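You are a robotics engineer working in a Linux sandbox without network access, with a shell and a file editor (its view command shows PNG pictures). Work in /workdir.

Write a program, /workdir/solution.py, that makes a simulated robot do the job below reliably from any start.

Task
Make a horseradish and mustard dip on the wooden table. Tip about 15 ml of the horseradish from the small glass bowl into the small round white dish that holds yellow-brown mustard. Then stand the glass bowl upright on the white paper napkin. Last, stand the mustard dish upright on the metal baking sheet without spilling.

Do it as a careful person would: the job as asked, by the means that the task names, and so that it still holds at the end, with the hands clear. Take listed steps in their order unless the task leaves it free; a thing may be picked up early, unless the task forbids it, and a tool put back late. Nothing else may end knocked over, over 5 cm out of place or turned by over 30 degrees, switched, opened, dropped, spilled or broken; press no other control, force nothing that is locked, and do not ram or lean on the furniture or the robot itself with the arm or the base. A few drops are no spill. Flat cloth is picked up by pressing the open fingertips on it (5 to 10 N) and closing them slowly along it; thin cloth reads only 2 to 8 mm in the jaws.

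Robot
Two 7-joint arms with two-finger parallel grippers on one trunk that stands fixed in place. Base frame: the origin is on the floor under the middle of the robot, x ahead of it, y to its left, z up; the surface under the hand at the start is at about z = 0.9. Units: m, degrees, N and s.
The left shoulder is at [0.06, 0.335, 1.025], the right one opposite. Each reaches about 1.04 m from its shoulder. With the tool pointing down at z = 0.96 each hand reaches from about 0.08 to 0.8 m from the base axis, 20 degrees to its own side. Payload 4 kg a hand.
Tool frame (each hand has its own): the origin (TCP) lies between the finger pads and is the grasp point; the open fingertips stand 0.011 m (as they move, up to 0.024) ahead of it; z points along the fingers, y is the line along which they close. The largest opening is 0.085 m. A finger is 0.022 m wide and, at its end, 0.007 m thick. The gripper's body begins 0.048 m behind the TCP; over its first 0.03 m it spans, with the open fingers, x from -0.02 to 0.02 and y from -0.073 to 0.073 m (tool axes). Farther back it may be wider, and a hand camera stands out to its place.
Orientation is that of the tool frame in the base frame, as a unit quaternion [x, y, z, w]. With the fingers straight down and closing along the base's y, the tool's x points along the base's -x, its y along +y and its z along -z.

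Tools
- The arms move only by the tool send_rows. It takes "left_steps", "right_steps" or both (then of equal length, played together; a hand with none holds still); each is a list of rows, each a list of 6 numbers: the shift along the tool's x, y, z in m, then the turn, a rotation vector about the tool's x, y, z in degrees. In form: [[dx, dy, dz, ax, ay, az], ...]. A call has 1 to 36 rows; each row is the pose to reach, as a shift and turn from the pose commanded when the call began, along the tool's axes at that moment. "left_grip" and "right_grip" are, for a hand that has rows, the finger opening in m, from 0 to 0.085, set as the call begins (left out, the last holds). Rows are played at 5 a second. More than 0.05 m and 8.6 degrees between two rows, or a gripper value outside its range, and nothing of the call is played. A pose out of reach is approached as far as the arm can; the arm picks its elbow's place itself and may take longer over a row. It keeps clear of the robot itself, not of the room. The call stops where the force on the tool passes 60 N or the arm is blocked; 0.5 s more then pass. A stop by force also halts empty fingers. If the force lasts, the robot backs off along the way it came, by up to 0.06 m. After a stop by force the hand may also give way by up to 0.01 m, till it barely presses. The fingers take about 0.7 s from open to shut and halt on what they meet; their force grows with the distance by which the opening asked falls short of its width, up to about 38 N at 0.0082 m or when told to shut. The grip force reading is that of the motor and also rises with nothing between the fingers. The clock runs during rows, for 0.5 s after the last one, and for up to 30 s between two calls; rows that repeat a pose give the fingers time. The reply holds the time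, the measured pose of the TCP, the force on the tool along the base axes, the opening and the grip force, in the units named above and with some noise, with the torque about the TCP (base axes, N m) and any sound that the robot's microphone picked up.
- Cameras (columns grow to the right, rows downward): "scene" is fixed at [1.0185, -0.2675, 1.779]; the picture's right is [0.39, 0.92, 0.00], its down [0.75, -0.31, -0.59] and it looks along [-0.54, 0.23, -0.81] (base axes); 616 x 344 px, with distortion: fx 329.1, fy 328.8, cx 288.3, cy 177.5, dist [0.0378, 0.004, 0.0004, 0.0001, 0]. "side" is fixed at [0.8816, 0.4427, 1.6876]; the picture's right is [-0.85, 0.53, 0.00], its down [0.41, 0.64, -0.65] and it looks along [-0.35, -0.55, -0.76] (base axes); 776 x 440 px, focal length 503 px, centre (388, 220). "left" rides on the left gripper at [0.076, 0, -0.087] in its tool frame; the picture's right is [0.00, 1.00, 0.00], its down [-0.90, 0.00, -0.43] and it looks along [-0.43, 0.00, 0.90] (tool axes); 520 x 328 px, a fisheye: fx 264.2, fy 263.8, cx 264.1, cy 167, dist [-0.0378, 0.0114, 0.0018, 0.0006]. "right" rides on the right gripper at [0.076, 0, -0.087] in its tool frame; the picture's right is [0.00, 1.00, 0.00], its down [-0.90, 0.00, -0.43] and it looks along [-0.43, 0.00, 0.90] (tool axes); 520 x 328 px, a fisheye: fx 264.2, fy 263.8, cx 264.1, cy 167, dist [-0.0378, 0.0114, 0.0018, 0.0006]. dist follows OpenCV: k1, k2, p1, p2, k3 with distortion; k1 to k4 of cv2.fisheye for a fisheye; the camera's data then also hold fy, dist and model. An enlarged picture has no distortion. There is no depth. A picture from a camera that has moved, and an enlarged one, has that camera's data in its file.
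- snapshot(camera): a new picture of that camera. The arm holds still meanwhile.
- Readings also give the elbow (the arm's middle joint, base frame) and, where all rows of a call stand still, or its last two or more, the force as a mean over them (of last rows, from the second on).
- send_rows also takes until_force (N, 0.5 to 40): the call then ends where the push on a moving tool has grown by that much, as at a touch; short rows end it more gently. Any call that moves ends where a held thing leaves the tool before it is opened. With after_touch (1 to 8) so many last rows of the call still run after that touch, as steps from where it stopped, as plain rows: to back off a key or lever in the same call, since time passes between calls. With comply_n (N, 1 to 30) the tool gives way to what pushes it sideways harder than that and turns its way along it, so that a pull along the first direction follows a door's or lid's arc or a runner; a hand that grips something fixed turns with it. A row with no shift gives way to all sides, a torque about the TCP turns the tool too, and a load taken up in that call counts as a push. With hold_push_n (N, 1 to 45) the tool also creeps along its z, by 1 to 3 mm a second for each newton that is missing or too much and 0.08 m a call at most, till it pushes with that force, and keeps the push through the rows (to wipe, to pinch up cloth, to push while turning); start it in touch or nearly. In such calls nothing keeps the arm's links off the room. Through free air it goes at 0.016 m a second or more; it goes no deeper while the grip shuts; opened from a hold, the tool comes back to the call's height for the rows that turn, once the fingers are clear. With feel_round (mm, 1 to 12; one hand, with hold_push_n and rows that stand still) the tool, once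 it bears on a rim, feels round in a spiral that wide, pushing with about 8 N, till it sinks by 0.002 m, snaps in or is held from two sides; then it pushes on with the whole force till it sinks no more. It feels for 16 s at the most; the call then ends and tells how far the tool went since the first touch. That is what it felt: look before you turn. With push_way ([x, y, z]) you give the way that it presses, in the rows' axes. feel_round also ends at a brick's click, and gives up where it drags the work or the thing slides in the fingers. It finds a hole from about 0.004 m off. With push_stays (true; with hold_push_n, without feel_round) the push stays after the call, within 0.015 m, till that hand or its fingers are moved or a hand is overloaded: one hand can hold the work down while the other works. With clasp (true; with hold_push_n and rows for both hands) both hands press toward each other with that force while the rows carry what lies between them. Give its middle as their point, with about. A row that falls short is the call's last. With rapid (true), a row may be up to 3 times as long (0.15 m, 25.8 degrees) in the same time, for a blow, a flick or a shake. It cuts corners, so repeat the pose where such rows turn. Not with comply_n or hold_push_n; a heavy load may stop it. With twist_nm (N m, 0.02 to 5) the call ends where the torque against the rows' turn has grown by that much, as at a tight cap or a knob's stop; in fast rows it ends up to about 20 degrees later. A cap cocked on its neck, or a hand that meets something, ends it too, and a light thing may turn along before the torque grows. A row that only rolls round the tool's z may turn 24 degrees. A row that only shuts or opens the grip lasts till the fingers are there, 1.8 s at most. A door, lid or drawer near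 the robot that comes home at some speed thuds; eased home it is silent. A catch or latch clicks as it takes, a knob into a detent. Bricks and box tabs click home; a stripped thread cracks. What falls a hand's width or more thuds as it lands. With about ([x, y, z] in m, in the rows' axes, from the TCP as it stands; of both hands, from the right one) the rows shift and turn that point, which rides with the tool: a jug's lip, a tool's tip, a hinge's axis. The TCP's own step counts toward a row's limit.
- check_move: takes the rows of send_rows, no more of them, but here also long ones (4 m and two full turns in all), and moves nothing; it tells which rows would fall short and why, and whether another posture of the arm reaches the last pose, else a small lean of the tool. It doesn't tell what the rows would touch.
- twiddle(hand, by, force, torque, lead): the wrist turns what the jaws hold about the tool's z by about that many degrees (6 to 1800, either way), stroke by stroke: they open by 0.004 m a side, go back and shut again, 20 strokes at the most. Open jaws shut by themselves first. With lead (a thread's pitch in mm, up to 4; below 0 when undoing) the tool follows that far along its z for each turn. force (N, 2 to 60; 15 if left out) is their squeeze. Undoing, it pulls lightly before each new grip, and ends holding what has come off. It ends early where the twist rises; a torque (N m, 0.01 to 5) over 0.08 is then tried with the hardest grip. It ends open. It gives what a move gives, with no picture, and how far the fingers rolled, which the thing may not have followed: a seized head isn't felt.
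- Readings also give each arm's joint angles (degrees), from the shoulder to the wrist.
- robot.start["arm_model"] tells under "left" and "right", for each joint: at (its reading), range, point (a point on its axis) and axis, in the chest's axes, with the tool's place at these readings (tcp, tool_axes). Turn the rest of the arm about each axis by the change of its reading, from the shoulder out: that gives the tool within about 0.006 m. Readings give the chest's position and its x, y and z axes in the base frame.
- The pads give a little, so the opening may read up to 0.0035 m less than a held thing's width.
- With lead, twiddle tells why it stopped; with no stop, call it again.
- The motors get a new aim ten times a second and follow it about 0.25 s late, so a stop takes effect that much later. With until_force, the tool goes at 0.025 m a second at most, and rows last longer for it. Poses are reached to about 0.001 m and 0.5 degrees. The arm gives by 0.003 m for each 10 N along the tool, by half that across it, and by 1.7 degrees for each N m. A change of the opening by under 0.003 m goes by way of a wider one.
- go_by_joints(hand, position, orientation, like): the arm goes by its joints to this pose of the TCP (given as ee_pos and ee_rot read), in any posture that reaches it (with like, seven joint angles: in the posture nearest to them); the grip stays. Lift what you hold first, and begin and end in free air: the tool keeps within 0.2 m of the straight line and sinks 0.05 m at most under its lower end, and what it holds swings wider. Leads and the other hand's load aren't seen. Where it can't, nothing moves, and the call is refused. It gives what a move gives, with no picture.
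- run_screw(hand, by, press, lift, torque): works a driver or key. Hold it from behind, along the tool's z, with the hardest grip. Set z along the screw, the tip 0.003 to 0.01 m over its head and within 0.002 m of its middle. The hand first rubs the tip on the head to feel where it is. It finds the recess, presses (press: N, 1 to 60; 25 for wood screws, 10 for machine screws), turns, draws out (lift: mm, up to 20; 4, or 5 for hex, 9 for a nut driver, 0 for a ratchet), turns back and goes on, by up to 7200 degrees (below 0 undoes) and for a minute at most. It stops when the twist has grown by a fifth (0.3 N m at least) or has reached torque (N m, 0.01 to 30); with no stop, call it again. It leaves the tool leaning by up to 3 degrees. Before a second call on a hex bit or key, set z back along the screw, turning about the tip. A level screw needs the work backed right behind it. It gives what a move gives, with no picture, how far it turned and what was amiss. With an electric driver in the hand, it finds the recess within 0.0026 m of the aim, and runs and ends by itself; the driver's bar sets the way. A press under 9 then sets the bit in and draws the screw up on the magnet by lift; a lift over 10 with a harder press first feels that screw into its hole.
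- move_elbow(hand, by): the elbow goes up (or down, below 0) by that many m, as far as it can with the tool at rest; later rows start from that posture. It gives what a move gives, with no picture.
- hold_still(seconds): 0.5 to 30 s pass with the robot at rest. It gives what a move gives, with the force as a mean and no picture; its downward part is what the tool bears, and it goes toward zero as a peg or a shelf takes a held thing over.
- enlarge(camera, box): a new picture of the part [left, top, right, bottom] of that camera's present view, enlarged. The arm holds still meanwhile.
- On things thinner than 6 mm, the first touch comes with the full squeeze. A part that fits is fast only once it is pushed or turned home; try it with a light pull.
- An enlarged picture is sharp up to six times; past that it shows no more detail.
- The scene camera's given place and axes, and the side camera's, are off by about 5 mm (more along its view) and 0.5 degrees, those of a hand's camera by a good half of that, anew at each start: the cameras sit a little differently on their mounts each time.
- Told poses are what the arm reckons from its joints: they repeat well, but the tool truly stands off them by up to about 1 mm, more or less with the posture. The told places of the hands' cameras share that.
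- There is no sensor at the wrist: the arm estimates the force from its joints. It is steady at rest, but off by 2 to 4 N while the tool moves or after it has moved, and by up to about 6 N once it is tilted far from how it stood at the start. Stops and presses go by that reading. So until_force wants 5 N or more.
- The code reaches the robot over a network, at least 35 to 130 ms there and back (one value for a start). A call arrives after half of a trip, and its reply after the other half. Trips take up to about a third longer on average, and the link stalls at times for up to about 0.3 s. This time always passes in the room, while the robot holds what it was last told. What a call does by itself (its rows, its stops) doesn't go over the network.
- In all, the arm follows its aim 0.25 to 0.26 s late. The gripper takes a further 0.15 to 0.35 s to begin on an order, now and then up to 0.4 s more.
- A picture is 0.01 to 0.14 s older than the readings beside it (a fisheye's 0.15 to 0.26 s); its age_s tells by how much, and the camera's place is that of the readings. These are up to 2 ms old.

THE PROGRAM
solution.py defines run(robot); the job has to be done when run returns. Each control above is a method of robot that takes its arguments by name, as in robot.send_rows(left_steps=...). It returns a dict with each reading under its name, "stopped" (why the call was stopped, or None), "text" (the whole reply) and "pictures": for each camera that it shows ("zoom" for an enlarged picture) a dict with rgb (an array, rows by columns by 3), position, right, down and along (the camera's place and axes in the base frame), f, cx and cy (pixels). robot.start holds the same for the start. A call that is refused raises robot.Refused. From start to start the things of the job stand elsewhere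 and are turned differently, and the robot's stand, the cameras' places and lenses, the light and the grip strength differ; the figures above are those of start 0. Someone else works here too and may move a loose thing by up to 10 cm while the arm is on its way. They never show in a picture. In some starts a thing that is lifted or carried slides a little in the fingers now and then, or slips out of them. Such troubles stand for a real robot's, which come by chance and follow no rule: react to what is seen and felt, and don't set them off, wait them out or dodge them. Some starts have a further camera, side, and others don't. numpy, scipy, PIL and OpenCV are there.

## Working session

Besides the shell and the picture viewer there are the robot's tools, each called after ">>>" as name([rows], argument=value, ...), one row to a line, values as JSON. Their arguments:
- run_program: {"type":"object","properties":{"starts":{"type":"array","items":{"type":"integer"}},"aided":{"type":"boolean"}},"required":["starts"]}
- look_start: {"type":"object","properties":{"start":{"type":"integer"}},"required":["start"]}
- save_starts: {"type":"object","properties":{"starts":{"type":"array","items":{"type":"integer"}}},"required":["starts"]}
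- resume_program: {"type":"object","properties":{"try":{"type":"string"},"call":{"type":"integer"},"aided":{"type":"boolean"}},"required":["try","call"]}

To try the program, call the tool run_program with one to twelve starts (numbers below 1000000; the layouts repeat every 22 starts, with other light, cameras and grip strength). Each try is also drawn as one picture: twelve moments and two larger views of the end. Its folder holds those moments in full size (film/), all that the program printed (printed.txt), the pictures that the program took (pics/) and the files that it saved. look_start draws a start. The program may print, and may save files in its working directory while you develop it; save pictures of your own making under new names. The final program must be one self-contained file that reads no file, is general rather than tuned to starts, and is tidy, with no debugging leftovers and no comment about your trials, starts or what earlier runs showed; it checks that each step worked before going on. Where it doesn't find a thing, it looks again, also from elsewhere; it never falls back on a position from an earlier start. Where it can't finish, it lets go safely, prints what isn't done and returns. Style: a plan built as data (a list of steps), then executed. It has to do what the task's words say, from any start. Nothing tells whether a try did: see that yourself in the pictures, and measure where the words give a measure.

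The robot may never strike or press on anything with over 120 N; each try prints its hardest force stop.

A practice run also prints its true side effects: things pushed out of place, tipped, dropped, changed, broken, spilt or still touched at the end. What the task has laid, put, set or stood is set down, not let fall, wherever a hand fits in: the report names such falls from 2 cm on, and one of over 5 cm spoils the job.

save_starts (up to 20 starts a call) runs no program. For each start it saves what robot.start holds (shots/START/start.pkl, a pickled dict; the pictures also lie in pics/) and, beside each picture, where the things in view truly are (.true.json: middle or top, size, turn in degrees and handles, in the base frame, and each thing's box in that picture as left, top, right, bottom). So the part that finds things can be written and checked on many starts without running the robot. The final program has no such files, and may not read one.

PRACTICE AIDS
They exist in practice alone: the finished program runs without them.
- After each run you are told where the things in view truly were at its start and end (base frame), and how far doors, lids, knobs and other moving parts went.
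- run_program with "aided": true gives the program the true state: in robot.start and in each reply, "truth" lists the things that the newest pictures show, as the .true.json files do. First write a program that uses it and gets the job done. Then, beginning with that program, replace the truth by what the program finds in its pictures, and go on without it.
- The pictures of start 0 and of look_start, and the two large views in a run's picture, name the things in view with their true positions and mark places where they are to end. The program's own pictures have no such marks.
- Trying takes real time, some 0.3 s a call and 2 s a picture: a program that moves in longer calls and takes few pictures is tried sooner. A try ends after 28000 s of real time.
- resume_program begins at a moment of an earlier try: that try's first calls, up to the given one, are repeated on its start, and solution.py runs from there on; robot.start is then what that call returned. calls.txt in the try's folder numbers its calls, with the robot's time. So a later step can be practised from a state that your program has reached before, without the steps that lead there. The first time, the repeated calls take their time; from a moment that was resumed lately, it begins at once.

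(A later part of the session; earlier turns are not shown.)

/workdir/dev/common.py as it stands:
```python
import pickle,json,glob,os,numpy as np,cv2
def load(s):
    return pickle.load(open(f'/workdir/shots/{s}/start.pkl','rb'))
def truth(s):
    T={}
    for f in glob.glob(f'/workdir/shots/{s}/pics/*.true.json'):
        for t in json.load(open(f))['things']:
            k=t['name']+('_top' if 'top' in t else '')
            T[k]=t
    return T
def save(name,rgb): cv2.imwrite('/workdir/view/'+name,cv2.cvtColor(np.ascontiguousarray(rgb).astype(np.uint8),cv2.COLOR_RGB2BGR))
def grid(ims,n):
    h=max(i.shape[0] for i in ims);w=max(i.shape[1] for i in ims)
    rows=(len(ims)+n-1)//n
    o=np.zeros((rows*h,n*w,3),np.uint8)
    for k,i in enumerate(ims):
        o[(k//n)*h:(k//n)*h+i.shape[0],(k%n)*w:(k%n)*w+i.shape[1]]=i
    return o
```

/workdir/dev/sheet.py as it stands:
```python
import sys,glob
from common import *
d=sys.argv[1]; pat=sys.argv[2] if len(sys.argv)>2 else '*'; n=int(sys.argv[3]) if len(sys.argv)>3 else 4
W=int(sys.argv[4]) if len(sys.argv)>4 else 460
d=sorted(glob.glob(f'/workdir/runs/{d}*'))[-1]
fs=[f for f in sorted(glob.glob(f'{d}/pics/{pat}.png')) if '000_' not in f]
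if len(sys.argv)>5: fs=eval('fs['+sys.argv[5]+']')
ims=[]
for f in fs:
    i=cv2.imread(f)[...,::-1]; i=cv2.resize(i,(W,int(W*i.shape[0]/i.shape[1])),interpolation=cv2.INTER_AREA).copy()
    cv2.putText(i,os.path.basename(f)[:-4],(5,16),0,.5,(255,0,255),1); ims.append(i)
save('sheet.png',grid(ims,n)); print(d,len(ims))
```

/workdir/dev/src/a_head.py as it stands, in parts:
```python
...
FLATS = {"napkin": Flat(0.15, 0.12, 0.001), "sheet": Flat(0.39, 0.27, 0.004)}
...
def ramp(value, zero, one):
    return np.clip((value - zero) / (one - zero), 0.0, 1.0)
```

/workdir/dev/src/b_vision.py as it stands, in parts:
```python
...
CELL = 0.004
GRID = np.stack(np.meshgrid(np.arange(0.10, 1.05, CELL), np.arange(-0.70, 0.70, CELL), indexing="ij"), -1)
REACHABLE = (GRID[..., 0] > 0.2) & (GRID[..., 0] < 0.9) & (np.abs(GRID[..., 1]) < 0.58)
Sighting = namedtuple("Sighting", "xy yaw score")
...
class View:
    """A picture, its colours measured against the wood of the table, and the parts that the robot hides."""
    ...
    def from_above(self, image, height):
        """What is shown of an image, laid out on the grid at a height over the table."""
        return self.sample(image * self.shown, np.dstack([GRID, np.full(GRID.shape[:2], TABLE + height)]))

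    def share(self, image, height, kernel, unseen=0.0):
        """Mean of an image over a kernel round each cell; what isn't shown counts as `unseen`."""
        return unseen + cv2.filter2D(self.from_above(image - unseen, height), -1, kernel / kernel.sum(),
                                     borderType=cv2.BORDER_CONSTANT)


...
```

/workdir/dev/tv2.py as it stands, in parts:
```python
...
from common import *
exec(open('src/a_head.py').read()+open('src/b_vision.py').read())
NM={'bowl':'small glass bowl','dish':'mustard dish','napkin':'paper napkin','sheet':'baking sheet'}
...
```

View /workdir/view/g.png

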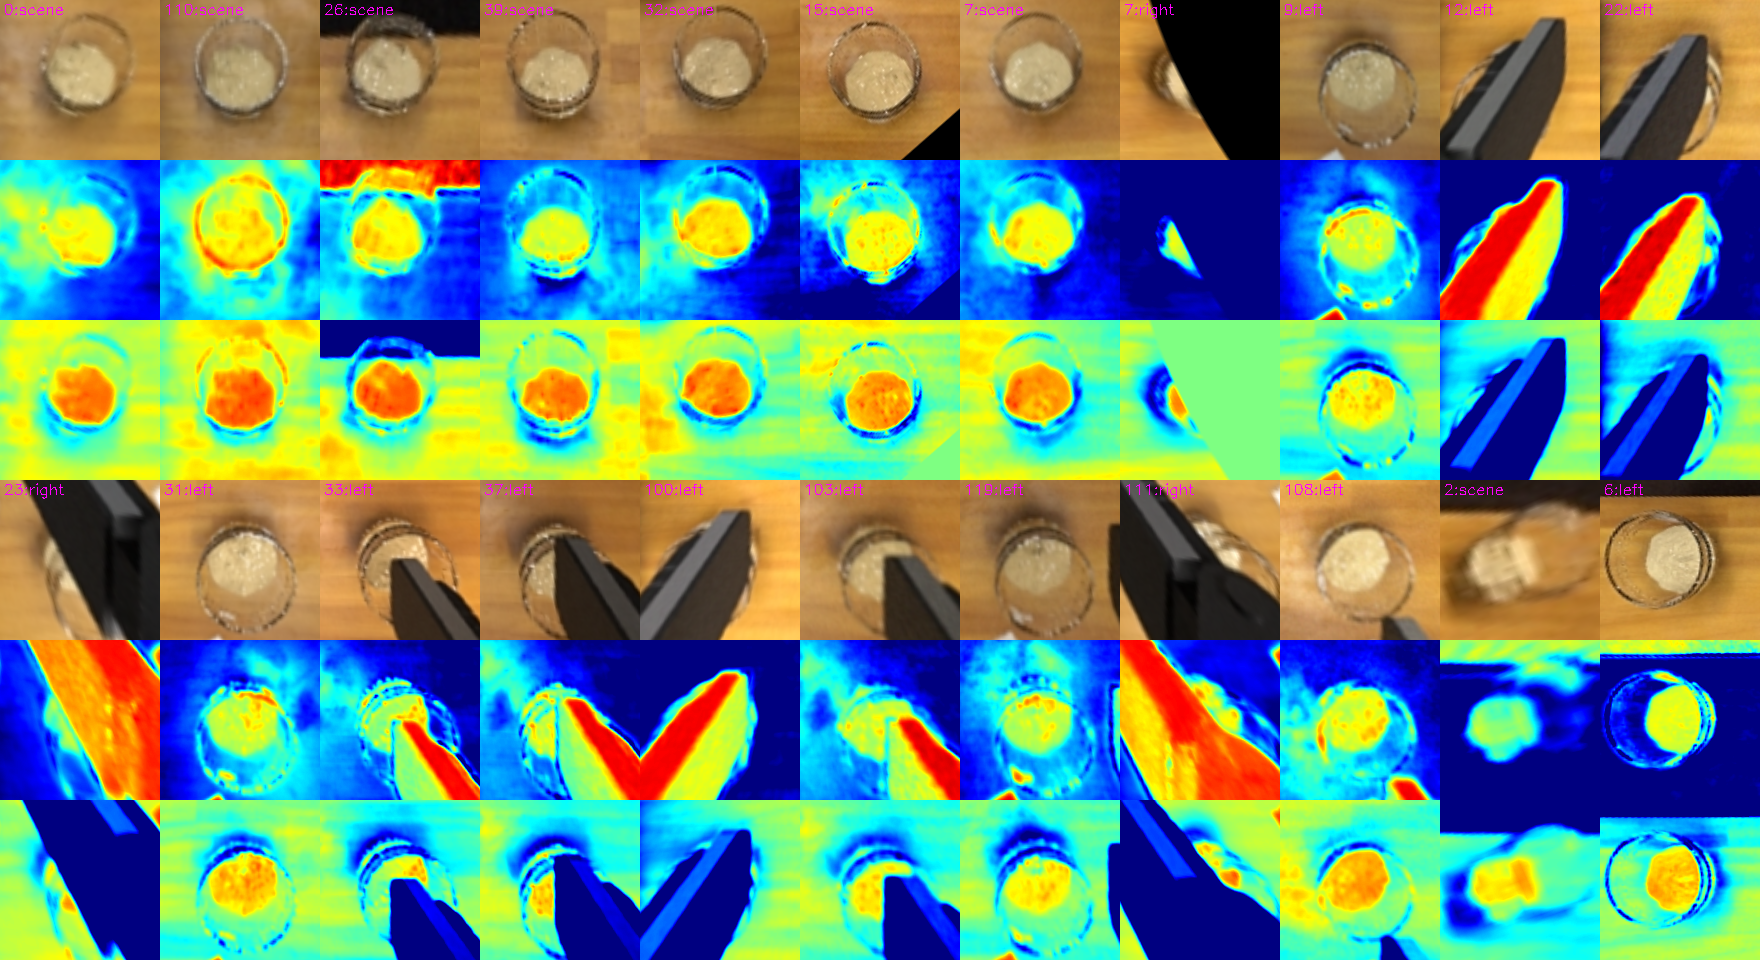

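```bash
cd /workdir/dev; python - <<'E'
s=open('src/b_vision.py').read()
a=s.index('    def share(self'); 
s=s[:a]+'''    def mean(self, image, height, kernels):
        """For each kernel: the mean of the image round each cell, and the share of the kernel that is shown."""
        layers = np.dstack([self.from_above(image, height), self.from_above(np.float32(1), height)])
        for kernel in kernels:
            total, shown = cv2.split(cv2.filter2D(layers, -1, kernel / kernel.sum(), borderType=cv2.BORDER_CONSTANT))
            yield total / np.maximum(shown, 0.02), shown

    def surround(self, image, height, kernel):
        """The image round each cell: the second highest of eight sectors of the kernel."""
        x, y = np.indices(kernel.shape) - kernel.shape[0] // 2
        sector = np.floor(np.arctan2(y, x) / (np.pi / 4) + 0.5) % 8
        means = self.mean(image, height, [kernel * (sector == k) for k in range(8)])
        return np.sort([np.where(shown > 0.3, mean, 0.0) for mean, shown in means], axis=0)[-2]


def kernel_axes(reach):
    count = int(reach / CELL) + 1
    return np.mgrid[-count:count + 1, -count:count + 1] * CELL


def band(distance, inner, outer):
    return (ramp(distance - outer, CELL / 2, -CELL / 2) * ramp(distance - inner, -CELL / 2, CELL / 2)).astype(np.float32)


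def ring(inner, outer):
    return band(np.hypot(*kernel_axes(outer)), inner, outer)


def frame(flat, yaw, inner, outer):
    """The band from `inner` to `outer` outside the edge of a turned rectangle."""
    x, y = kernel_axes(np.hypot(flat.length, flat.width) / 2 + 2 * max(outer, 0))
    c, s = np.cos(np.radians(yaw)), np.sin(np.radians(yaw))
    return band(np.maximum(np.abs(c * x + s * y) - flat.length / 2, np.abs(c * y - s * x) - flat.width / 2), inner, outer)


def bowl_scores(view):
    """A cream lump that is paler and brighter than all round it."""
    cream = ramp(view.pale, 0.3, 0.45) * ramp(view.pale, 1.0, 0.85) * ramp(view.light, -0.2, 0.0)
    (share, shown), = view.mean(cream, 0.018, [ring(-1, 0.024)])
    (lump, _), = view.mean(view.pale + view.light, 0.018, [ring(-1, 0.024)])
    contrast = lump - view.surround(view.pale + view.light, 0.018, ring(0.036, 0.05))
    yield 0.0, ramp(share, 0.6, 0.95) * ramp(shown, 0.4, 0.8) * (ramp(contrast, 0.1, 0.5) + 0.1 * contrast.clip(0))


def dish_scores(view):
    """A white rim with something yellow inside and little white outside."""
    white = ramp(view.pale, 0.55, 0.8)
    (rim, shown), = view.mean(white, 0.031, [ring(0.033, 0.040)])
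    (filling, _), = view.mean(ramp(view.pale, 0.75, 0.5), 0.016, [ring(-1, 0.016)])
    (outside, _), = view.mean(white, 0.022, [ring(0.052, 0.066)])
    yield 0.0, ramp(rim, 0.5, 1.0) * ramp(shown, 0.4, 0.8) * ramp(filling, 0.1, 0.6) * ramp(outside, 0.7, 0.25)


def flat_scores(view, flat, image, height, yaws):
    """A rectangle of a known size that is filled by the image, with none of it outside."""
    for yaw in yaws:
        kernels = frame(flat, yaw, -1, -0.004), frame(flat, yaw, -0.02, -0.004), frame(flat, yaw, 0.004, 0.02)
        (inside, shown), (border, _), (outside, around) = view.mean(image, height, kernels)
        yield yaw, (ramp(inside, 0.7, 0.95) * ramp(border - outside, 0.3, 1.0)
                    * ramp(shown, 0.2, 0.5) * (0.8 + 0.2 * shown) * ramp(around, 0.2, 0.5))


def napkin_scores(view):
    white = ramp(view.pale, 0.65, 0.85) * ramp(view.light, -0.25, 0.0)
    return flat_scores(view, FLATS["napkin"], white, 0.0, range(0, 180, 10))


def sheet_scores(view):
    return flat_scores(view, FLATS["sheet"], ramp(view.pale, 0.5, 0.7), 0.016, range(-90, 90, 5))


SCORERS = {"bowl": bowl_scores, "dish": dish_scores, "napkin": napkin_scores, "sheet": sheet_scores}


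def spot(views, name, allowed=REACHABLE):
    """The place of a thing on which the pictures agree best, as the clearest of them shows it."""
    maps = []
    for view in views:
        yaws, scores = zip(*SCORERS[name](view))
        maps.append((np.max(scores, axis=0) * allowed, np.array(yaws)[np.argmax(scores, axis=0)]))
    slack = np.ones((9, 9), np.uint8)
    votes = sum(cv2.dilate(scores ** 2, slack) for scores, _ in maps)
    agreed = cv2.dilate((votes == votes.max()).astype(np.uint8), slack)
    scores, yaws = max(maps, key=lambda found: (found[0] * agreed).max())
    cell = np.unravel_index((scores * agreed).argmax(), scores.shape)
    return Sighting(GRID[cell], float(yaws[cell]), float(scores[cell]))

'''
open('src/b_vision.py','w').write(s)
E
cat > tv.py <<'E'
import sys,time
from common import *
exec(open('src/a_head.py').read()+open('src/b_vision.py').read())
NM={'bowl':'small glass bowl','dish':'mustard dish','napkin':'paper napkin','sheet':'baking sheet'}
S=list(range(40))+list(range(100,120))
for n in sys.argv[1].split(','):
  good=[];bad=[]
  for s in S:
        st=load(s);T=truth(s)
        V={c:View(p) for c,p in st['pictures'].items()}
        if NM[n] not in T: continue
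        tp=np.array(T[NM[n]]['centre'][:2]); o=[]; flag=False
        for c in ('scene','side','left','right'):
            if c not in V: continue
            near=np.linalg.norm(GRID-tp,axis=-1)<(0.05 if n!='sheet' else 0.2)
            a=spot([V[c]],n,REACHABLE&near); b=spot([V[c]],n,REACHABLE&~near)
            good.append(a.score);bad.append(b.score); flag|=b.score>0.45
            o.append('%s %.2f e%3.0f |%.2f'%(c[:2],a.score,min(999,1000*np.linalg.norm(a.xy-tp)),b.score)+(str(b.xy.round(2)) if b.score>0.35 else ''))
        f=spot([V[c] for c in ('scene','left','right')],n); e=1000*np.linalg.norm(f.xy-tp)
        if flag or e>15 or f.score<0.6: print(s,n,'FUSED %.2f e%.0f  '%(f.score,e),'   '.join(o))
  print(n,'good',np.percentile(good,[10,25,50,75]).round(2),'bad',np.percentile(bad,[50,90,99,100]).round(2))
E
time python tv.py bowl,dish,napkin,sheet
```

```text
Still running in the background as job /tmp/bash_jobs.1000/fc5b0801110c (pid 2527).
```

```bash
cat /tmp/bash_jobs.1000/fc5b0801110c/stdout | cut -c1-220; kill -- -$(cat /tmp/bash_jobs.1000/fc5b0801110c/pid); cd /workdir/dev; python - <<'E'
import time
from common import *
exec(open('src/a_head.py').read()+open('src/b_vision.py').read())
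v=View(load(0)['pictures']['scene'])
for n in SCORERS:
    t=time.time(); print(spot([v],n),time.time()-t)
E
```

```text
Sighting(xy=array([ 0.556, -0.056]), yaw=0.0, score=1.0554542541503906) 0.10483717918395996
Sighting(xy=array([ 0.4  , -0.036]), yaw=0.0, score=0.9911066293716431) 0.04285454750061035
Sighting(xy=array([0.656, 0.22 ]), yaw=120.0, score=0.9839327931404114) 0.5183613300323486
Sighting(xy=array([ 0.552, -0.284]), yaw=0.0, score=0.9436649680137634) 0.7853715419769287
```

```bash
cd /workdir/dev; cat > tv.py <<'E'
import sys,time,functools
from common import *
cv2.setNumThreads(1)
exec(open('src/a_head.py').read()+open('src/b_vision.py').read())
for k,f in list(SCORERS.items()): SCORERS[k]=functools.lru_cache(8)(lambda v,f=f:list(f(v)))
NM={'bowl':'small glass bowl','dish':'mustard dish','napkin':'paper napkin','sheet':'baking sheet'}
S=list(range(40))+list(range(100,120))
for n in sys.argv[1].split(','):
  good=[];bad=[]
  for s in S:
        st=load(s);T=truth(s)
        V={c:View(p) for c,p in st['pictures'].items()}
        if NM[n] not in T: continue
        tp=np.array(T[NM[n]]['centre'][:2]); o=[]; flag=False
        for c in ('scene','side','left','right'):
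            if c not in V: continue
            near=np.linalg.norm(GRID-tp,axis=-1)<(0.05 if n!='sheet' else 0.2)
            a=spot([V[c]],n,REACHABLE&near); b=spot([V[c]],n,REACHABLE&~near)
            good.append(a.score);bad.append(b.score); flag|=b.score>0.45
            o.append('%s %.2f e%3.0f |%.2f'%(c[:2],a.score,min(999,1000*np.linalg.norm(a.xy-tp)),b.score)+(str(b.xy.round(2)) if b.score>0.35 else ''))
        f=spot([V[c] for c in ('scene','left','right')],n); e=1000*np.linalg.norm(f.xy-tp)
        if flag or e>15 or f.score<0.6: print(s,n,'FUSED %.2f e%.0f  '%(f.score,e),'   '.join(o),flush=True)
  print(n,'good',np.percentile(good,[10,25,50,75]).round(2),'bad',np.percentile(bad,[50,90,99,100]).round(2),flush=True)
E
(python tv.py bowl,napkin > /tmp/o1 & python tv.py dish,sheet > /tmp/o2; wait); cat /tmp/o1 /tmp/o2
```

```text
3 bowl FUSED 1.09 e3   sc 1.09 e  3 |0.23   si 1.10 e  4 |0.00   le 1.08 e  9 |0.11   ri 1.06 e  5 |0.47[ 0.48 -0.02]
5 bowl FUSED 1.11 e4   sc 1.09 e  1 |0.28   si 1.10 e  4 |0.00   le 1.11 e  4 |0.14   ri 0.95 e  5 |0.67[ 0.5  -0.06]
8 bowl FUSED 1.11 e6   sc 1.08 e  6 |0.65[ 0.79 -0.1 ]   si 1.10 e  3 |0.00   le 1.11 e  6 |0.10   ri 1.06 e  6 |0.58[ 0.53 -0.08]
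9 bowl FUSED 1.08 e8   sc 1.08 e  8 |0.48[0.42 0.34]   si 1.10 e  1 |0.00   le 1.06 e  5 |0.00   ri 1.04 e  3 |0.76[ 0.89 -0.06]
11 bowl FUSED 1.09 e19   sc 1.09 e 19 |0.00   si 0.92 e  5 |0.00   le 1.06 e  6 |0.49[0.48 0.34]   ri 0.68 e 19 |0.38[0.66 0.56]
13 bowl FUSED 1.09 e18   sc 1.09 e 18 |0.10   si 1.07 e  4 |0.00   le 1.09 e  2 |0.00   ri 1.06 e  2 |0.31
18 bowl FUSED 1.09 e4   sc 1.09 e  4 |0.59[0.36 0.31]   si 1.00 e  6 |0.00   le 1.09 e  1 |0.43[0.71 0.52]   ri 1.09 e  1 |0.49[ 0.5 -0.1]
23 bowl FUSED 1.10 e13   sc 1.09 e  7 |0.00   si 1.09 e  7 |0.00   le 1.10 e 13 |0.00   ri 0.01 e 13 |0.61[ 0.47 -0.02]
25 bowl FUSED 1.10 e6   sc 1.10 e  6 |0.00   si 1.07 e 15 |0.13   le 1.08 e 14 |0.36[0.49 0.21]   ri 0.00 e977 |0.46[ 0.51 -0.06]
26 bowl FUSED 1.09 e6   sc 1.08 e 13 |0.00   si 1.10 e 14 |0.00   le 1.08 e  4 |0.56[0.7  0.56]   ri 1.09 e  6 |0.01
27 bowl FUSED 1.10 e5   sc 1.09 e  3 |0.00   si 1.07 e  5 |0.00   le 1.10 e  6 |0.52[0.72 0.57]   ri 1.10 e  5 |0.34
28 bowl FUSED 1.10 e12   sc 1.10 e 12 |0.31   si 1.09 e  6 |0.00   le 1.10 e  4 |0.00   ri 1.09 e  6 |0.75[ 0.88 -0.16]
29 bowl FUSED 1.09 e16   sc 1.09 e 16 |0.07   si 1.09 e  3 |0.03   le 1.08 e  3 |0.00   ri 1.08 e  9 |0.48[0.6  0.53]
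30 bowl FUSED 1.10 e6   sc 1.08 e 15 |0.01   si 1.10 e  3 |0.00   le 1.10 e  6 |0.07   ri 1.06 e  6 |0.60[ 0.52 -0.07]
32 bowl FUSED 1.07 e14   sc 1.07 e 12 |0.06   si 1.10 e  4 |0.85[0.83 0.48]   le 1.07 e 14 |0.01   ri 1.07 e 11 |0.28
33 bowl FUSED 1.09 e1   sc 1.09 e  1 |0.00   si 1.10 e  4 |0.16   le 0.21 e  4 |0.48[0.48 0.33]   ri 0.58 e 31 |0.25
34 bowl FUSED 1.11 e1   sc 1.11 e  1 |0.32   si 1.08 e  5 |0.63[ 0.43 -0.52]   le 0.00 e767 |0.03   ri 1.07 e  3 |0.22
35 bowl FUSED 1.07 e4   sc 0.84 e  7 |0.52[ 0.42 -0.36]   si 1.05 e  8 |0.00   le 1.07 e  4 |0.01   ri 0.00 e999 |0.07
36 bowl FUSED 1.09 e6   sc 1.09 e  6 |0.15   si 1.09 e  7 |0.13   le 1.08 e  6 |0.03   ri 1.09 e  7 |0.46[ 0.52 -0.11]
37 bowl FUSED 1.09 e24   sc 1.09 e 24 |0.00   si 1.11 e  6 |0.17   le 0.23 e 17 |0.19   ri 0.84 e 11 |0.25
100 bowl FUSED 1.07 e5   sc 0.98 e 14 |0.59[ 0.43 -0.52]   si 1.10 e  9 |0.00   le 0.00 e767 |0.14   ri 1.07 e  5 |0.30
101 bowl FUSED 1.10 e16   sc 1.10 e 16 |0.20   si 1.09 e  7 |0.00   le 1.05 e 10 |0.24   ri 0.44 e 27 |0.43[0.66 0.57]
102 bowl FUSED 1.10 e9   sc 1.10 e  9 |0.53[0.4  0.28]   si 1.08 e  9 |0.14   le 1.10 e  4 |0.00   ri 1.08 e  6 |0.09
104 bowl FUSED 1.10 e16   sc 1.10 e 16 |0.23   si 1.11 e  4 |0.13   le 1.08 e  2 |0.06   ri 1.09 e  2 |0.18
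105 bowl FUSED 1.07 e10   sc 1.07 e 10 |0.58[ 0.73 -0.08]   si 1.10 e 11 |0.14   le 1.06 e  7 |0.01   ri 1.07 e  2 |0.41[ 0.74 -0.52]
106 bowl FUSED 1.09 e30   sc 1.09 e 30 |0.71[0.67 0.49]   si 1.10 e  1 |0.14   le 1.09 e  5 |0.04   ri 1.09 e 16 |0.45[ 0.5 -0.1]
108 bowl FUSED 1.10 e3   sc 1.10 e  3 |0.00   si 1.08 e  4 |0.21   le 1.05 e  8 |0.66[0.71 0.54]   ri 1.08 e  3 |0.43[0.61 0.57]
110 bowl FUSED 1.05 e15   sc 0.85 e  2 |0.06   si 0.97 e 12 |0.50[0.66 0.52]   le 1.05 e 15 |0.31   ri 0.00 e785 |0.32
111 bowl FUSED 1.07 e10   sc 1.07 e 10 |0.01   si 1.09 e  1 |0.00   le 1.02 e 18 |0.04   ri 0.06 e 14 |0.46[ 0.51 -0.05]
112 bowl FUSED 1.10 e1   sc 1.08 e 11 |0.25   si 1.10 e 11 |0.65[0.78 0.46]   le 1.10 e  1 |0.00   ri 1.09 e  6 |0.31
113 bowl FUSED 1.09 e15   sc 1.09 e 15 |0.04   si 1.11 e  1 |0.00   le 1.08 e  9 |0.18   ri 0.87 e  4 |0.59[ 0.47 -0.02]
115 bowl FUSED 1.10 e6   sc 1.08 e 12 |0.01   si 0.92 e  1 |0.41[ 0.71 -0.21]   le 1.10 e  6 |0.52[0.5  0.23]   ri 1.09 e  6 |0.43[0.46 0.  ]
116 bowl FUSED 1.09 e6   sc 1.09 e  7 |0.00   si 1.10 e  7 |0.51[0.32 0.32]   le 1.09 e  6 |0.04   ri 1.09 e  3 |0.00
bowl good [0.87 1.07 1.09 1.1 ] bad [0.12 0.49 0.73 0.85]
8 napkin FUSED 0.99 e4   sc 0.99 e  4 |0.38[ 0.72 -0.22]   si 0.98 e  2 |0.02   le 0.93 e 12 |0.54[0.68 0.26]   ri 0.89 e 10 |0.29
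10 napkin FUSED 0.98 e2   sc 0.98 e 11 |0.33   si 0.99 e  7 |0.45[ 0.64 -0.12]   le 0.98 e  2 |0.39[ 0.69 -0.56]   ri 0.71 e 15 |0.26
11 napkin FUSED 0.98 e16   sc 0.98 e 16 |0.32   si 0.98 e  2 |0.36[ 0.65 -0.24]   le 0.92 e  4 |0.43[0.9 0.5]   ri 0.00 e999 |0.06
13 napkin FUSED 0.98 e9   sc 0.96 e 14 |0.25   si 0.99 e  4 |0.47[0.76 0.48]   le 0.98 e  9 |0.39[ 0.66 -0.49]   ri 0.30 e  6 |0.24
16 napkin FUSED 0.98 e4   sc 0.98 e 11 |0.35[0.88 0.57]   si 0.98 e  2 |0.51[0.6 0.5]   le 0.98 e  4 |0.31   ri 0.95 e  2 |0.14
17 napkin FUSED 0.97 e10   sc 0.97 e 10 |0.28   si 0.98 e  3 |0.14   le 0.94 e 14 |0.55[0.64 0.27]   ri 0.90 e  8 |0.15
23 napkin FUSED 0.98 e7   sc 0.98 e  7 |0.05   si 0.99 e  8 |0.23   le 0.00 e999 |0.47[0.86 0.5 ]   ri 0.93 e  4 |0.41[0.69 0.23]
101 napkin FUSED 0.98 e8   sc 0.97 e 12 |0.22   si 0.98 e 11 |0.86[0.79 0.46]   le 0.98 e  8 |0.40[ 0.28 -0.44]   ri 0.21 e 20 |0.13
111 napkin FUSED 0.99 e4   sc 0.99 e  4 |0.01   si 0.98 e  4 |0.28   le 0.00 e999 |0.46[0.85 0.5 ]   ri 0.97 e  8 |0.03
napkin good [0.81 0.94 0.97 0.98] bad [0.25 0.39 0.53 0.86]
5 dish FUSED 0.99 e9   sc 0.98 e  4 |0.20   si 0.94 e  4 |0.17   le 0.99 e  9 |0.26   ri 0.90 e 16 |0.45[0.86 0.49]
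6 dish FUSED 0.99 e21   sc 0.99 e 21 |0.21   si 0.69 e  4 |0.30   le 0.98 e  6 |0.21   ri 0.88 e  9 |0.27
11 dish FUSED 0.99 e21   sc 0.99 e 21 |0.22   si 0.96 e  7 |0.21   le 0.99 e  4 |0.31   ri 0.97 e  7 |0.31
14 dish FUSED 0.94 e3   sc 0.93 e  7 |0.32   si 0.99 e  8 |0.29   le 0.94 e  3 |0.16   ri 0.50 e  5 |0.48[0.79 0.46]
26 dish FUSED 0.98 e15   sc 0.97 e 13 |0.19   si 1.00 e  3 |0.13   le 0.98 e 15 |0.38[0.56 0.32]   ri 0.00 e999 |0.26
104 dish FUSED 1.00 e16   sc 1.00 e 16 |0.19   si 0.97 e  8 |0.27   le 0.99 e  2 |0.23   ri 0.99 e  7 |0.23
106 dish FUSED 0.99 e18   sc 0.89 e 20 |0.31   si 0.99 e  4 |0.11   le 0.00 e871 |0.27   ri 0.99 e 18 |0.35[0.78 0.48]
115 dish FUSED 0.97 e16   sc 0.97 e 16 |0.19   si 0.86 e  7 |0.31   le 0.97 e 14 |0.14   ri 0.00 e936 |0.28
dish good [0.51 0.93 0.97 0.99] bad [0.22 0.35 0.43 0.48]
6 sheet FUSED 0.90 e19   sc 0.90 e 19 |0.01   si 0.95 e  4 |0.18   le 0.79 e  6 |0.03   ri 0.90 e  4 |0.20
11 sheet FUSED 0.89 e18   sc 0.89 e 18 |0.42[0.26 0.26]   si 0.89 e  4 |0.10   le 0.77 e  2 |0.27   ri 0.89 e  4 |0.32
32 sheet FUSED 0.94 e15   sc 0.94 e 15 |0.28   si 0.99 e  4 |0.10   le 0.69 e  5 |0.20   ri 0.89 e  7 |0.27
106 sheet FUSED 0.96 e17   sc 0.96 e 17 |0.43[0.21 0.47]   si 0.99 e  3 |0.32   le 0.59 e  7 |0.01   ri 0.82 e  4 |0.09
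117 sheet FUSED 0.95 e16   sc 0.95 e 16 |0.41[ 0.2  -0.15]   si 0.97 e  4 |0.41[ 0.2  -0.26]   le 0.85 e  4 |0.05   ri 0.80 e  4 |0.09
sheet good [0.65 0.81 0.88 0.95] bad [0.19 0.41 0.43 0.43]
```

```bash
cd /workdir/dev; ls ../runs/005_start0/pics ../runs/007_start0/pics ../runs/007_start0/film | tr '\n' ' '; cat ../runs/007_start0/printed.txt | tail -30; python sheet.py 007 '*' 6 320 '-24:'
```

```text
../runs/005_start0/pics: 000_left.json 000_left.png 000_right.json 000_right.png 000_scene.json 000_scene.png 000_side.json 000_side.png 005_left.json 005_left.png 008_left.json 008_left.png 010_left.json 010_left.png 013_left.json 013_left.png 018_left.json 018_left.png 021_left.json 021_left.png 022_zoom.json 022_zoom.png 023_zoom.json 023_zoom.png 025_left.json 025_left.png 028_left.json 028_left.png 029_zoom.json 029_zoom.png 030_zoom.json 030_zoom.png 032_left.json 032_left.png 035_left.json 035_left.png 036_zoom.json 036_zoom.png 037_zoom.json 037_zoom.png 039_left.json 039_left.png 042_left.json 042_left.png 043_zoom.json 043_zoom.png 044_zoom.json 044_zoom.png 046_left.json 046_left.png 049_left.json 049_left.png 050_zoom.json 050_zoom.png 051_zoom.json 051_zoom.png 053_left.json 053_left.png 056_left.json 056_left.png 057_zoom.json 057_zoom.png 058_zoom.json 058_zoom.png 060_left.json 060_left.png 063_left.json 063_left.png 064_zoom.json 064_zoom.png 065_zoom.json 065_zoom.png 067_left.json 067_left.png 070_left.json 070_left.png 071_zoom.json 071_zoom.png 072_zoom.json 072_zoom.png 076_left.json 076_left.png 082_left.json 082_left.png 083_zoom.json 083_zoom.png 086_left.json 086_left.png 087_zoom.json 087_zoom.png  ../runs/007_start0/film: 00_18s.png 01_35s.png 02_48s.png 03_62s.png 04_78s.png 05_91s.png 06_108s.png 07_123s.png 08_139s.png 09_160s.png 10_183s.png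 11_200s.png  ../runs/007_start0/pics: 024_right.json 024_right.png 025_zoom.json 025_zoom.png 028_right.json 028_right.png 029_zoom.json 029_zoom.png 030_left.json 030_left.png 031_zoom.json 031_zoom.png 037_left.json 037_left.png 038_left.json 038_left.png 039_zoom.json 039_zoom.png 043_right.json 043_right.png 044_zoom.json 044_zoom.png 046_right.json 046_right.png 047_zoom.json 047_zoom.png 048_left.json 048_left.png 049_zoom.json 049_zoom.png 055_left.json 055_left.png 056_left.json 056_left.png 057_zoom.json 057_zoom.png 061_right.json 061_right.png 062_zoom.json 062_zoom.png 064_right.json 064_right.png 065_zoom.json 065_zoom.png 066_left.json 066_left.png 067_zoom.json 067_zoom.png 073_left.json 073_left.png 074_left.json 074_left.png 075_zoom.json 075_zoom.png 079_right.json 079_right.png 080_zoom.json 080_zoom.png 082_right.json 082_right.png 083_zoom.json 083_zoom.png 084_left.json 084_left.png 085_zoom.json 085_zoom.png 091_left.json 091_left.png 092_left.json 092_left.png 093_zoom.json 093_zoom.png 097_right.json 097_right.png 098_zoom.json 098_zoom.png 100_right.json 100_right.png 101_zoom.json 101_zoom.png 102_left.json 102_left.png 103_zoom.json 103_zoom.png 108_left.json 108_left.png 109_left.json 109_left.png 110_zoom.json 110_zoom.png 114_right.json 114_right.png 115_zoom.json 115_zoom.png 117_right.json 117_right.png 118_zoom.json 118_zoom.png 119_left.json 119_left.png 120_zoom.json 120_zoom.png 125_left.json 125_left.png 126_left.json 126_left.png 127_zoom.json 127_zoom.png 131_right.json 131_right.png 132_zoom.json 132_zoom.png 134_right.json 134_right.png 135_zoom.json 135_zoom.png 136_left.json 136_left.png 137_zoom.json 137_zoom.png 142_left.json 142_left.png 143_left.json 143_left.png 144_zoom.json 144_zoom.png 148_right.json 148_right.png 149_zoom.json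 149_zoom.png 151_right.json 151_right.png 152_zoom.json 152_zoom.png 153_left.json 153_left.png 154_zoom.json 154_zoom.png 105 101.2 [0.3764, 0.0066, 0.9936] F [-4.8, 0.3, -1.1] w 0.0033 33.4 q [18.6, 34.0, 7.0, 96.2, -52.9, 84.5, -48.0] el 1.3731
    {'name': 'small glass bowl', 'centre': [0.38, -0.055, 0.987], 'size': [0.09, 0.09, 0.046], 'yaw': 136.0, 'tilt': 93, 'foot_top_z': [0.935, 1.039]}
180 107.7 [0.4683, 0.0755, 1.1114] F [-0.4, -0.1, -0.3] w 0.0033 33.9 q [81.2, -2.5, 29.6, 118.8, 61.7, 36.8, -99.9] el 1.4451
    {'name': 'small glass bowl', 'centre': [0.485, 0.029, 1.073], 'size': [0.09, 0.09, 0.046], 'yaw': 82.0, 'tilt': 12, 'foot_top_z': [1.04, 1.107]}
240 110.1 [0.4362, 0.042, 1.1108] F [-1.0, 0.3, -1.9] w 0.0033 33.8 q [82.5, 32.6, 31.2, 74.6, 32.8, 90.5, -123.7] el 1.378
    {'name': 'small glass bowl', 'centre': [0.485, 0.033, 1.072], 'size': [0.09, 0.09, 0.046], 'yaw': 142.0, 'tilt': 12, 'foot_top_z': [1.039, 1.105]}
108 122.8 [0.3779, 0.0077, 0.9928] F [-3.3, 0.6, -2.5] w 0.0033 33.3 q [17.1, 35.8, 6.5, 95.9, -54.2, 86.3, -47.1] el 1.3662
    {'name': 'small glass bowl', 'centre': [0.382, -0.054, 0.988], 'size': [0.09, 0.09, 0.046], 'yaw': 137.0, 'tilt': 96, 'foot_top_z': [0.936, 1.041]}
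180 130.0 [0.4693, 0.0741, 1.1094] F [0.9, -0.4, -1.2] w 0.0033 32.9 q [81.2, -2.0, 29.9, 118.4, 60.6, 36.6, -99.3] el 1.4449
    {'name': 'small glass bowl', 'centre': [0.486, 0.028, 1.071], 'size': [0.09, 0.09, 0.046], 'yaw': 82.0, 'tilt': 12, 'foot_top_z': [1.038, 1.104]}
240 133.0 [0.4361, 0.0435, 1.1126] F [-1.9, -0.3, -2.7] w 0.0033 33.3 q [82.8, 32.0, 31.4, 75.2, 33.0, 90.1, -123.6] el 1.3799
    {'name': 'small glass bowl', 'centre': [0.485, 0.035, 1.074], 'size': [0.09, 0.09, 0.046], 'yaw': 142.0, 'tilt': 12, 'foot_top_z': [1.041, 1.107]}
111 145.6 [0.3788, 0.0097, 0.9914] F [-2.1, 0.4, -1.3] w 0.0033 33.6 q [15.5, 37.4, 5.8, 96.0, -55.4, 87.6, -45.7] el 1.3591
    {'name': 'small glass bowl', 'centre': [0.383, -0.053, 0.987], 'size': [0.09, 0.09, 0.046], 'yaw': 137.0, 'tilt': 95, 'foot_top_z': [0.935, 1.039]}
180 152.0 [0.4694, 0.0762, 1.1098] F [-0.5, -0.6, -0.6] w 0.0033 32.9 q [80.8, -2.4, 29.7, 118.8, 61.2, 36.2, -99.5] el 1.445
    {'name': 'small glass bowl', 'centre': [0.489, 0.03, 1.072], 'size': [0.09, 0.09, 0.046], 'yaw': 83.0, 'tilt': 16, 'foot_top_z': [1.035, 1.108]}
240 154.3 [0.4357, 0.0419, 1.1108] F [1.2, -0.2, -3.0] w 0.0033 33.6 q [83.0, 32.4, 31.8, 75.0, 32.7, 90.1, -123.4] el 1.3779
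    {'name': 'small glass bowl', 'centre': [0.485, 0.036, 1.072], 'size': [0.09, 0.09, 0.046], 'yaw': 143.0, 'tilt': 16, 'foot_top_z': [1.036, 1.108]}
114 167.0 [0.3811, 0.011, 0.9906] F [-3.9, 0.3, -2.4] w 0.0033 33.7 q [14.4, 39.5, 5.4, 95.2, -56.3, 89.8, -44.4] el 1.3491
    {'name': 'small glass bowl', 'centre': [0.384, -0.052, 0.987], 'size': [0.09, 0.09, 0.046], 'yaw': 136.0, 'tilt': 95, 'foot_top_z': [0.935, 1.039]}
180 174.2 [0.4691, 0.0746, 1.1105] F [0.6, -0.8, -1.5] w 0.0033 33.3 q [81.9, -2.3, 30.4, 118.8, 62.0, 36.6, -100.7] el 1.4449
    {'name': 'small glass bowl', 'centre': [0.49, 0.029, 1.072], 'size': [0.09, 0.09, 0.046], 'yaw': 84.0, 'tilt': 19, 'foot_top_z': [1.034, 1.111]}
240 177.2 [0.4357, 0.0434, 1.111] F [0.5, -1.0, -2.9] w 0.0033 33.1 q [83.1, 32.3, 31.8, 75.3, 33.0, 90.0, -123.4] el 1.379
    {'name': 'small glass bowl', 'centre': [0.485, 0.037, 1.071], 'size': [0.09, 0.09, 0.046], 'yaw': 143.0, 'tilt': 15, 'foot_top_z': [1.035, 1.107]}
118 189.9 [0.3835, 0.0133, 0.9874] F [-3.1, 0.7, -2.0] w 0.0033 33.4 q [12.7, 42.5, 4.6, 94.4, -57.5, 92.3, -43.1] el 1.3351
    {'name': 'small glass bowl', 'centre': [0.386, -0.051, 0.988], 'size': [0.09, 0.09, 0.046], 'yaw': 136.0, 'tilt': 102, 'foot_top_z': [0.935, 1.041]}
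180 196.9 [0.4694, 0.0737, 1.1101] F [-0.5, -1.7, -1.2] w 0.0033 33.8 q [81.6, -2.1, 30.2, 118.6, 61.3, 36.5, -99.9] el 1.4451
    {'name': 'small glass bowl', 'centre': [0.489, 0.028, 1.07], 'size': [0.09, 0.09, 0.046], 'yaw': 84.0, 'tilt': 16, 'foot_top_z': [1.033, 1.106]}
240 200.2 [0.4359, 0.044, 1.1116] F [-1.6, -0.6, -1.9] w 0.0033 33.3 q [83.2, 32.1, 32.0, 75.5, 32.9, 89.8, -123.4] el 1.3791
    {'name': 'small glass bowl', 'centre': [0.485, 0.037, 1.07], 'size': [0.09, 0.09, 0.046], 'yaw': 143.0, 'tilt': 13, 'foot_top_z': [1.035, 1.105]}
/workdir/runs/007_start0 24
```

View /workdir/view/sheet.png

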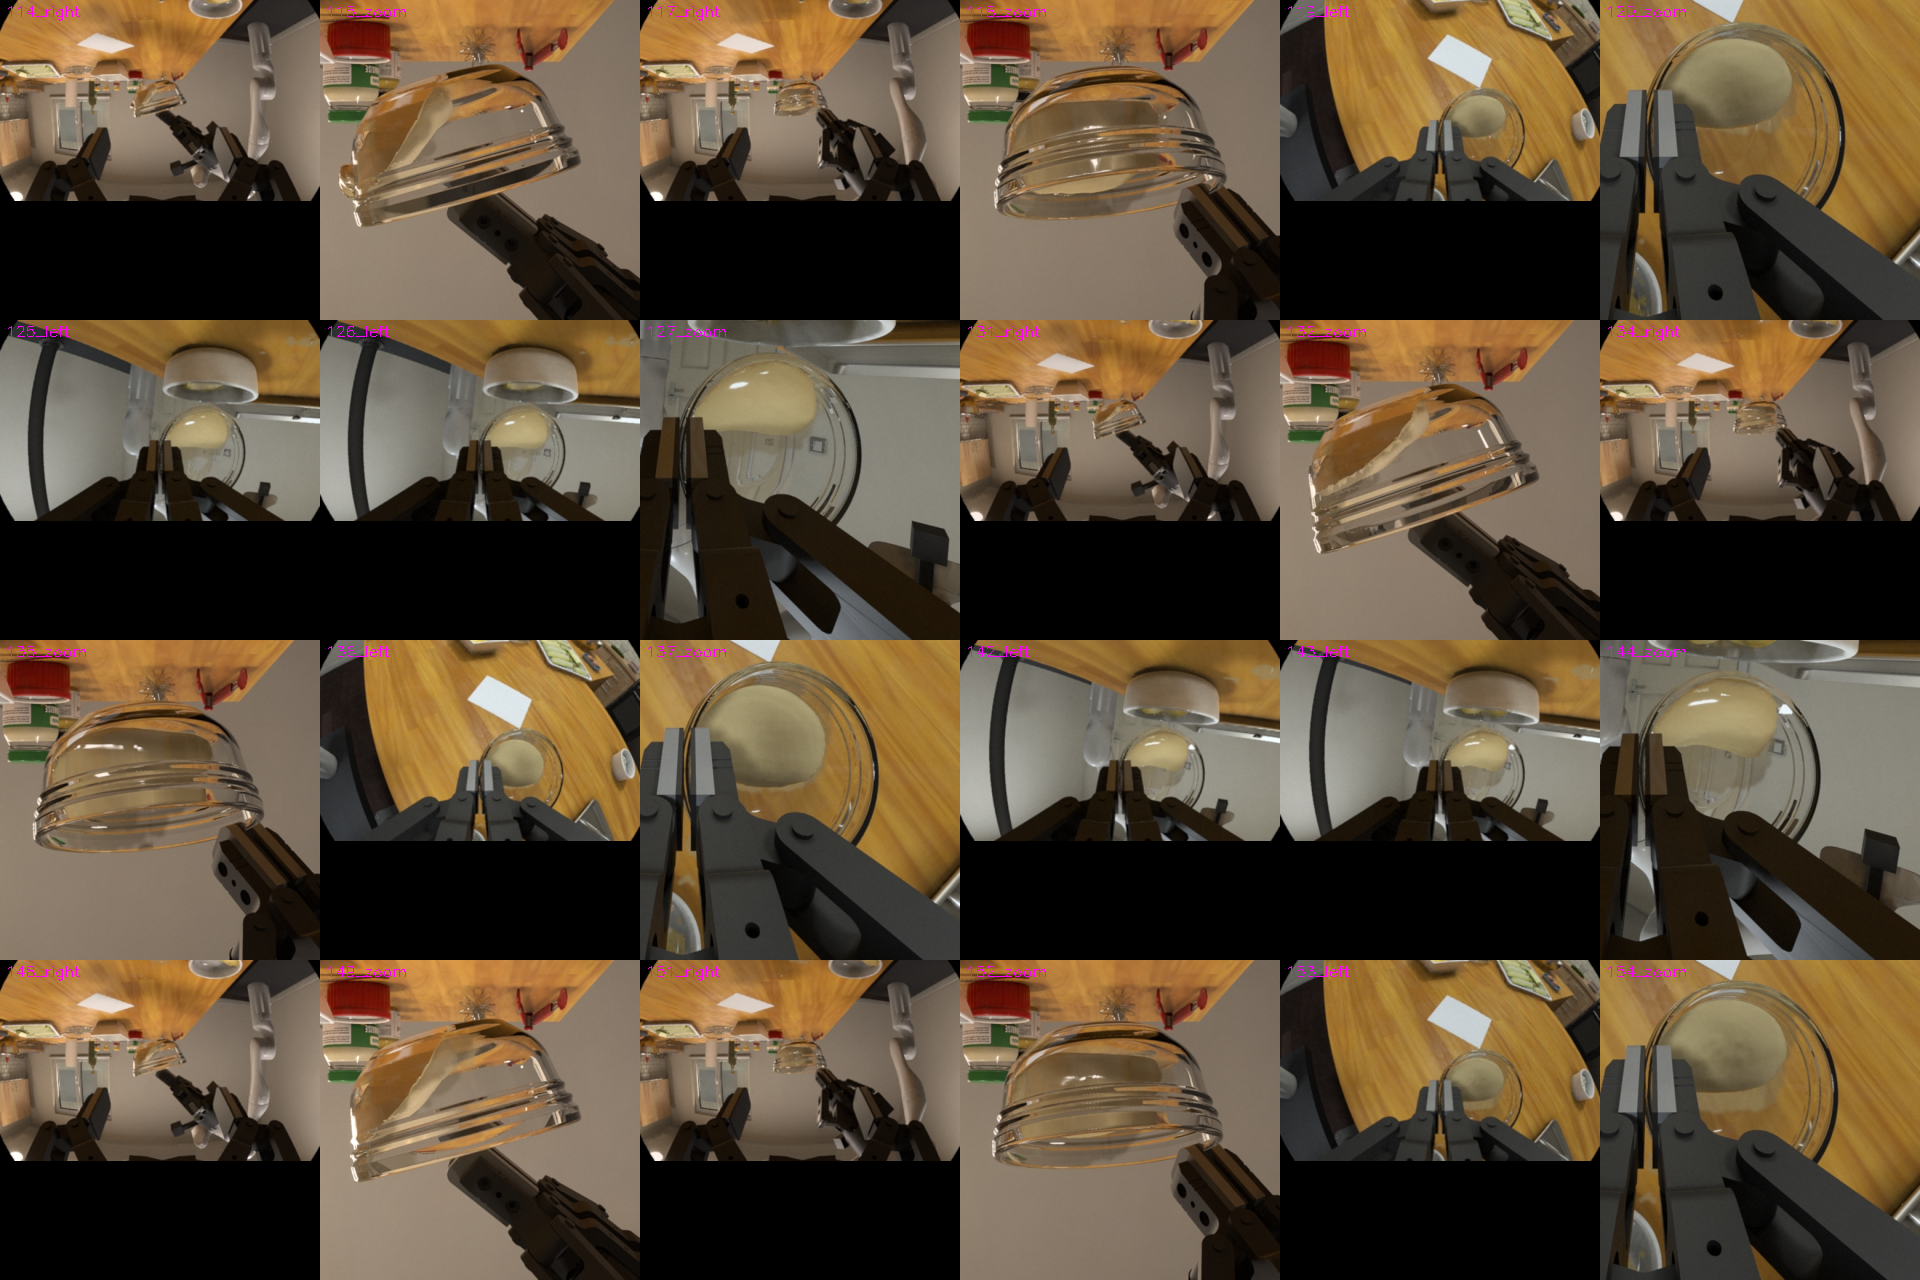

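```bash
cd /workdir/dev; python sheet.py 005 '*' 6 320 '-24:'
```

```text
/workdir/runs/005_start0 24
```

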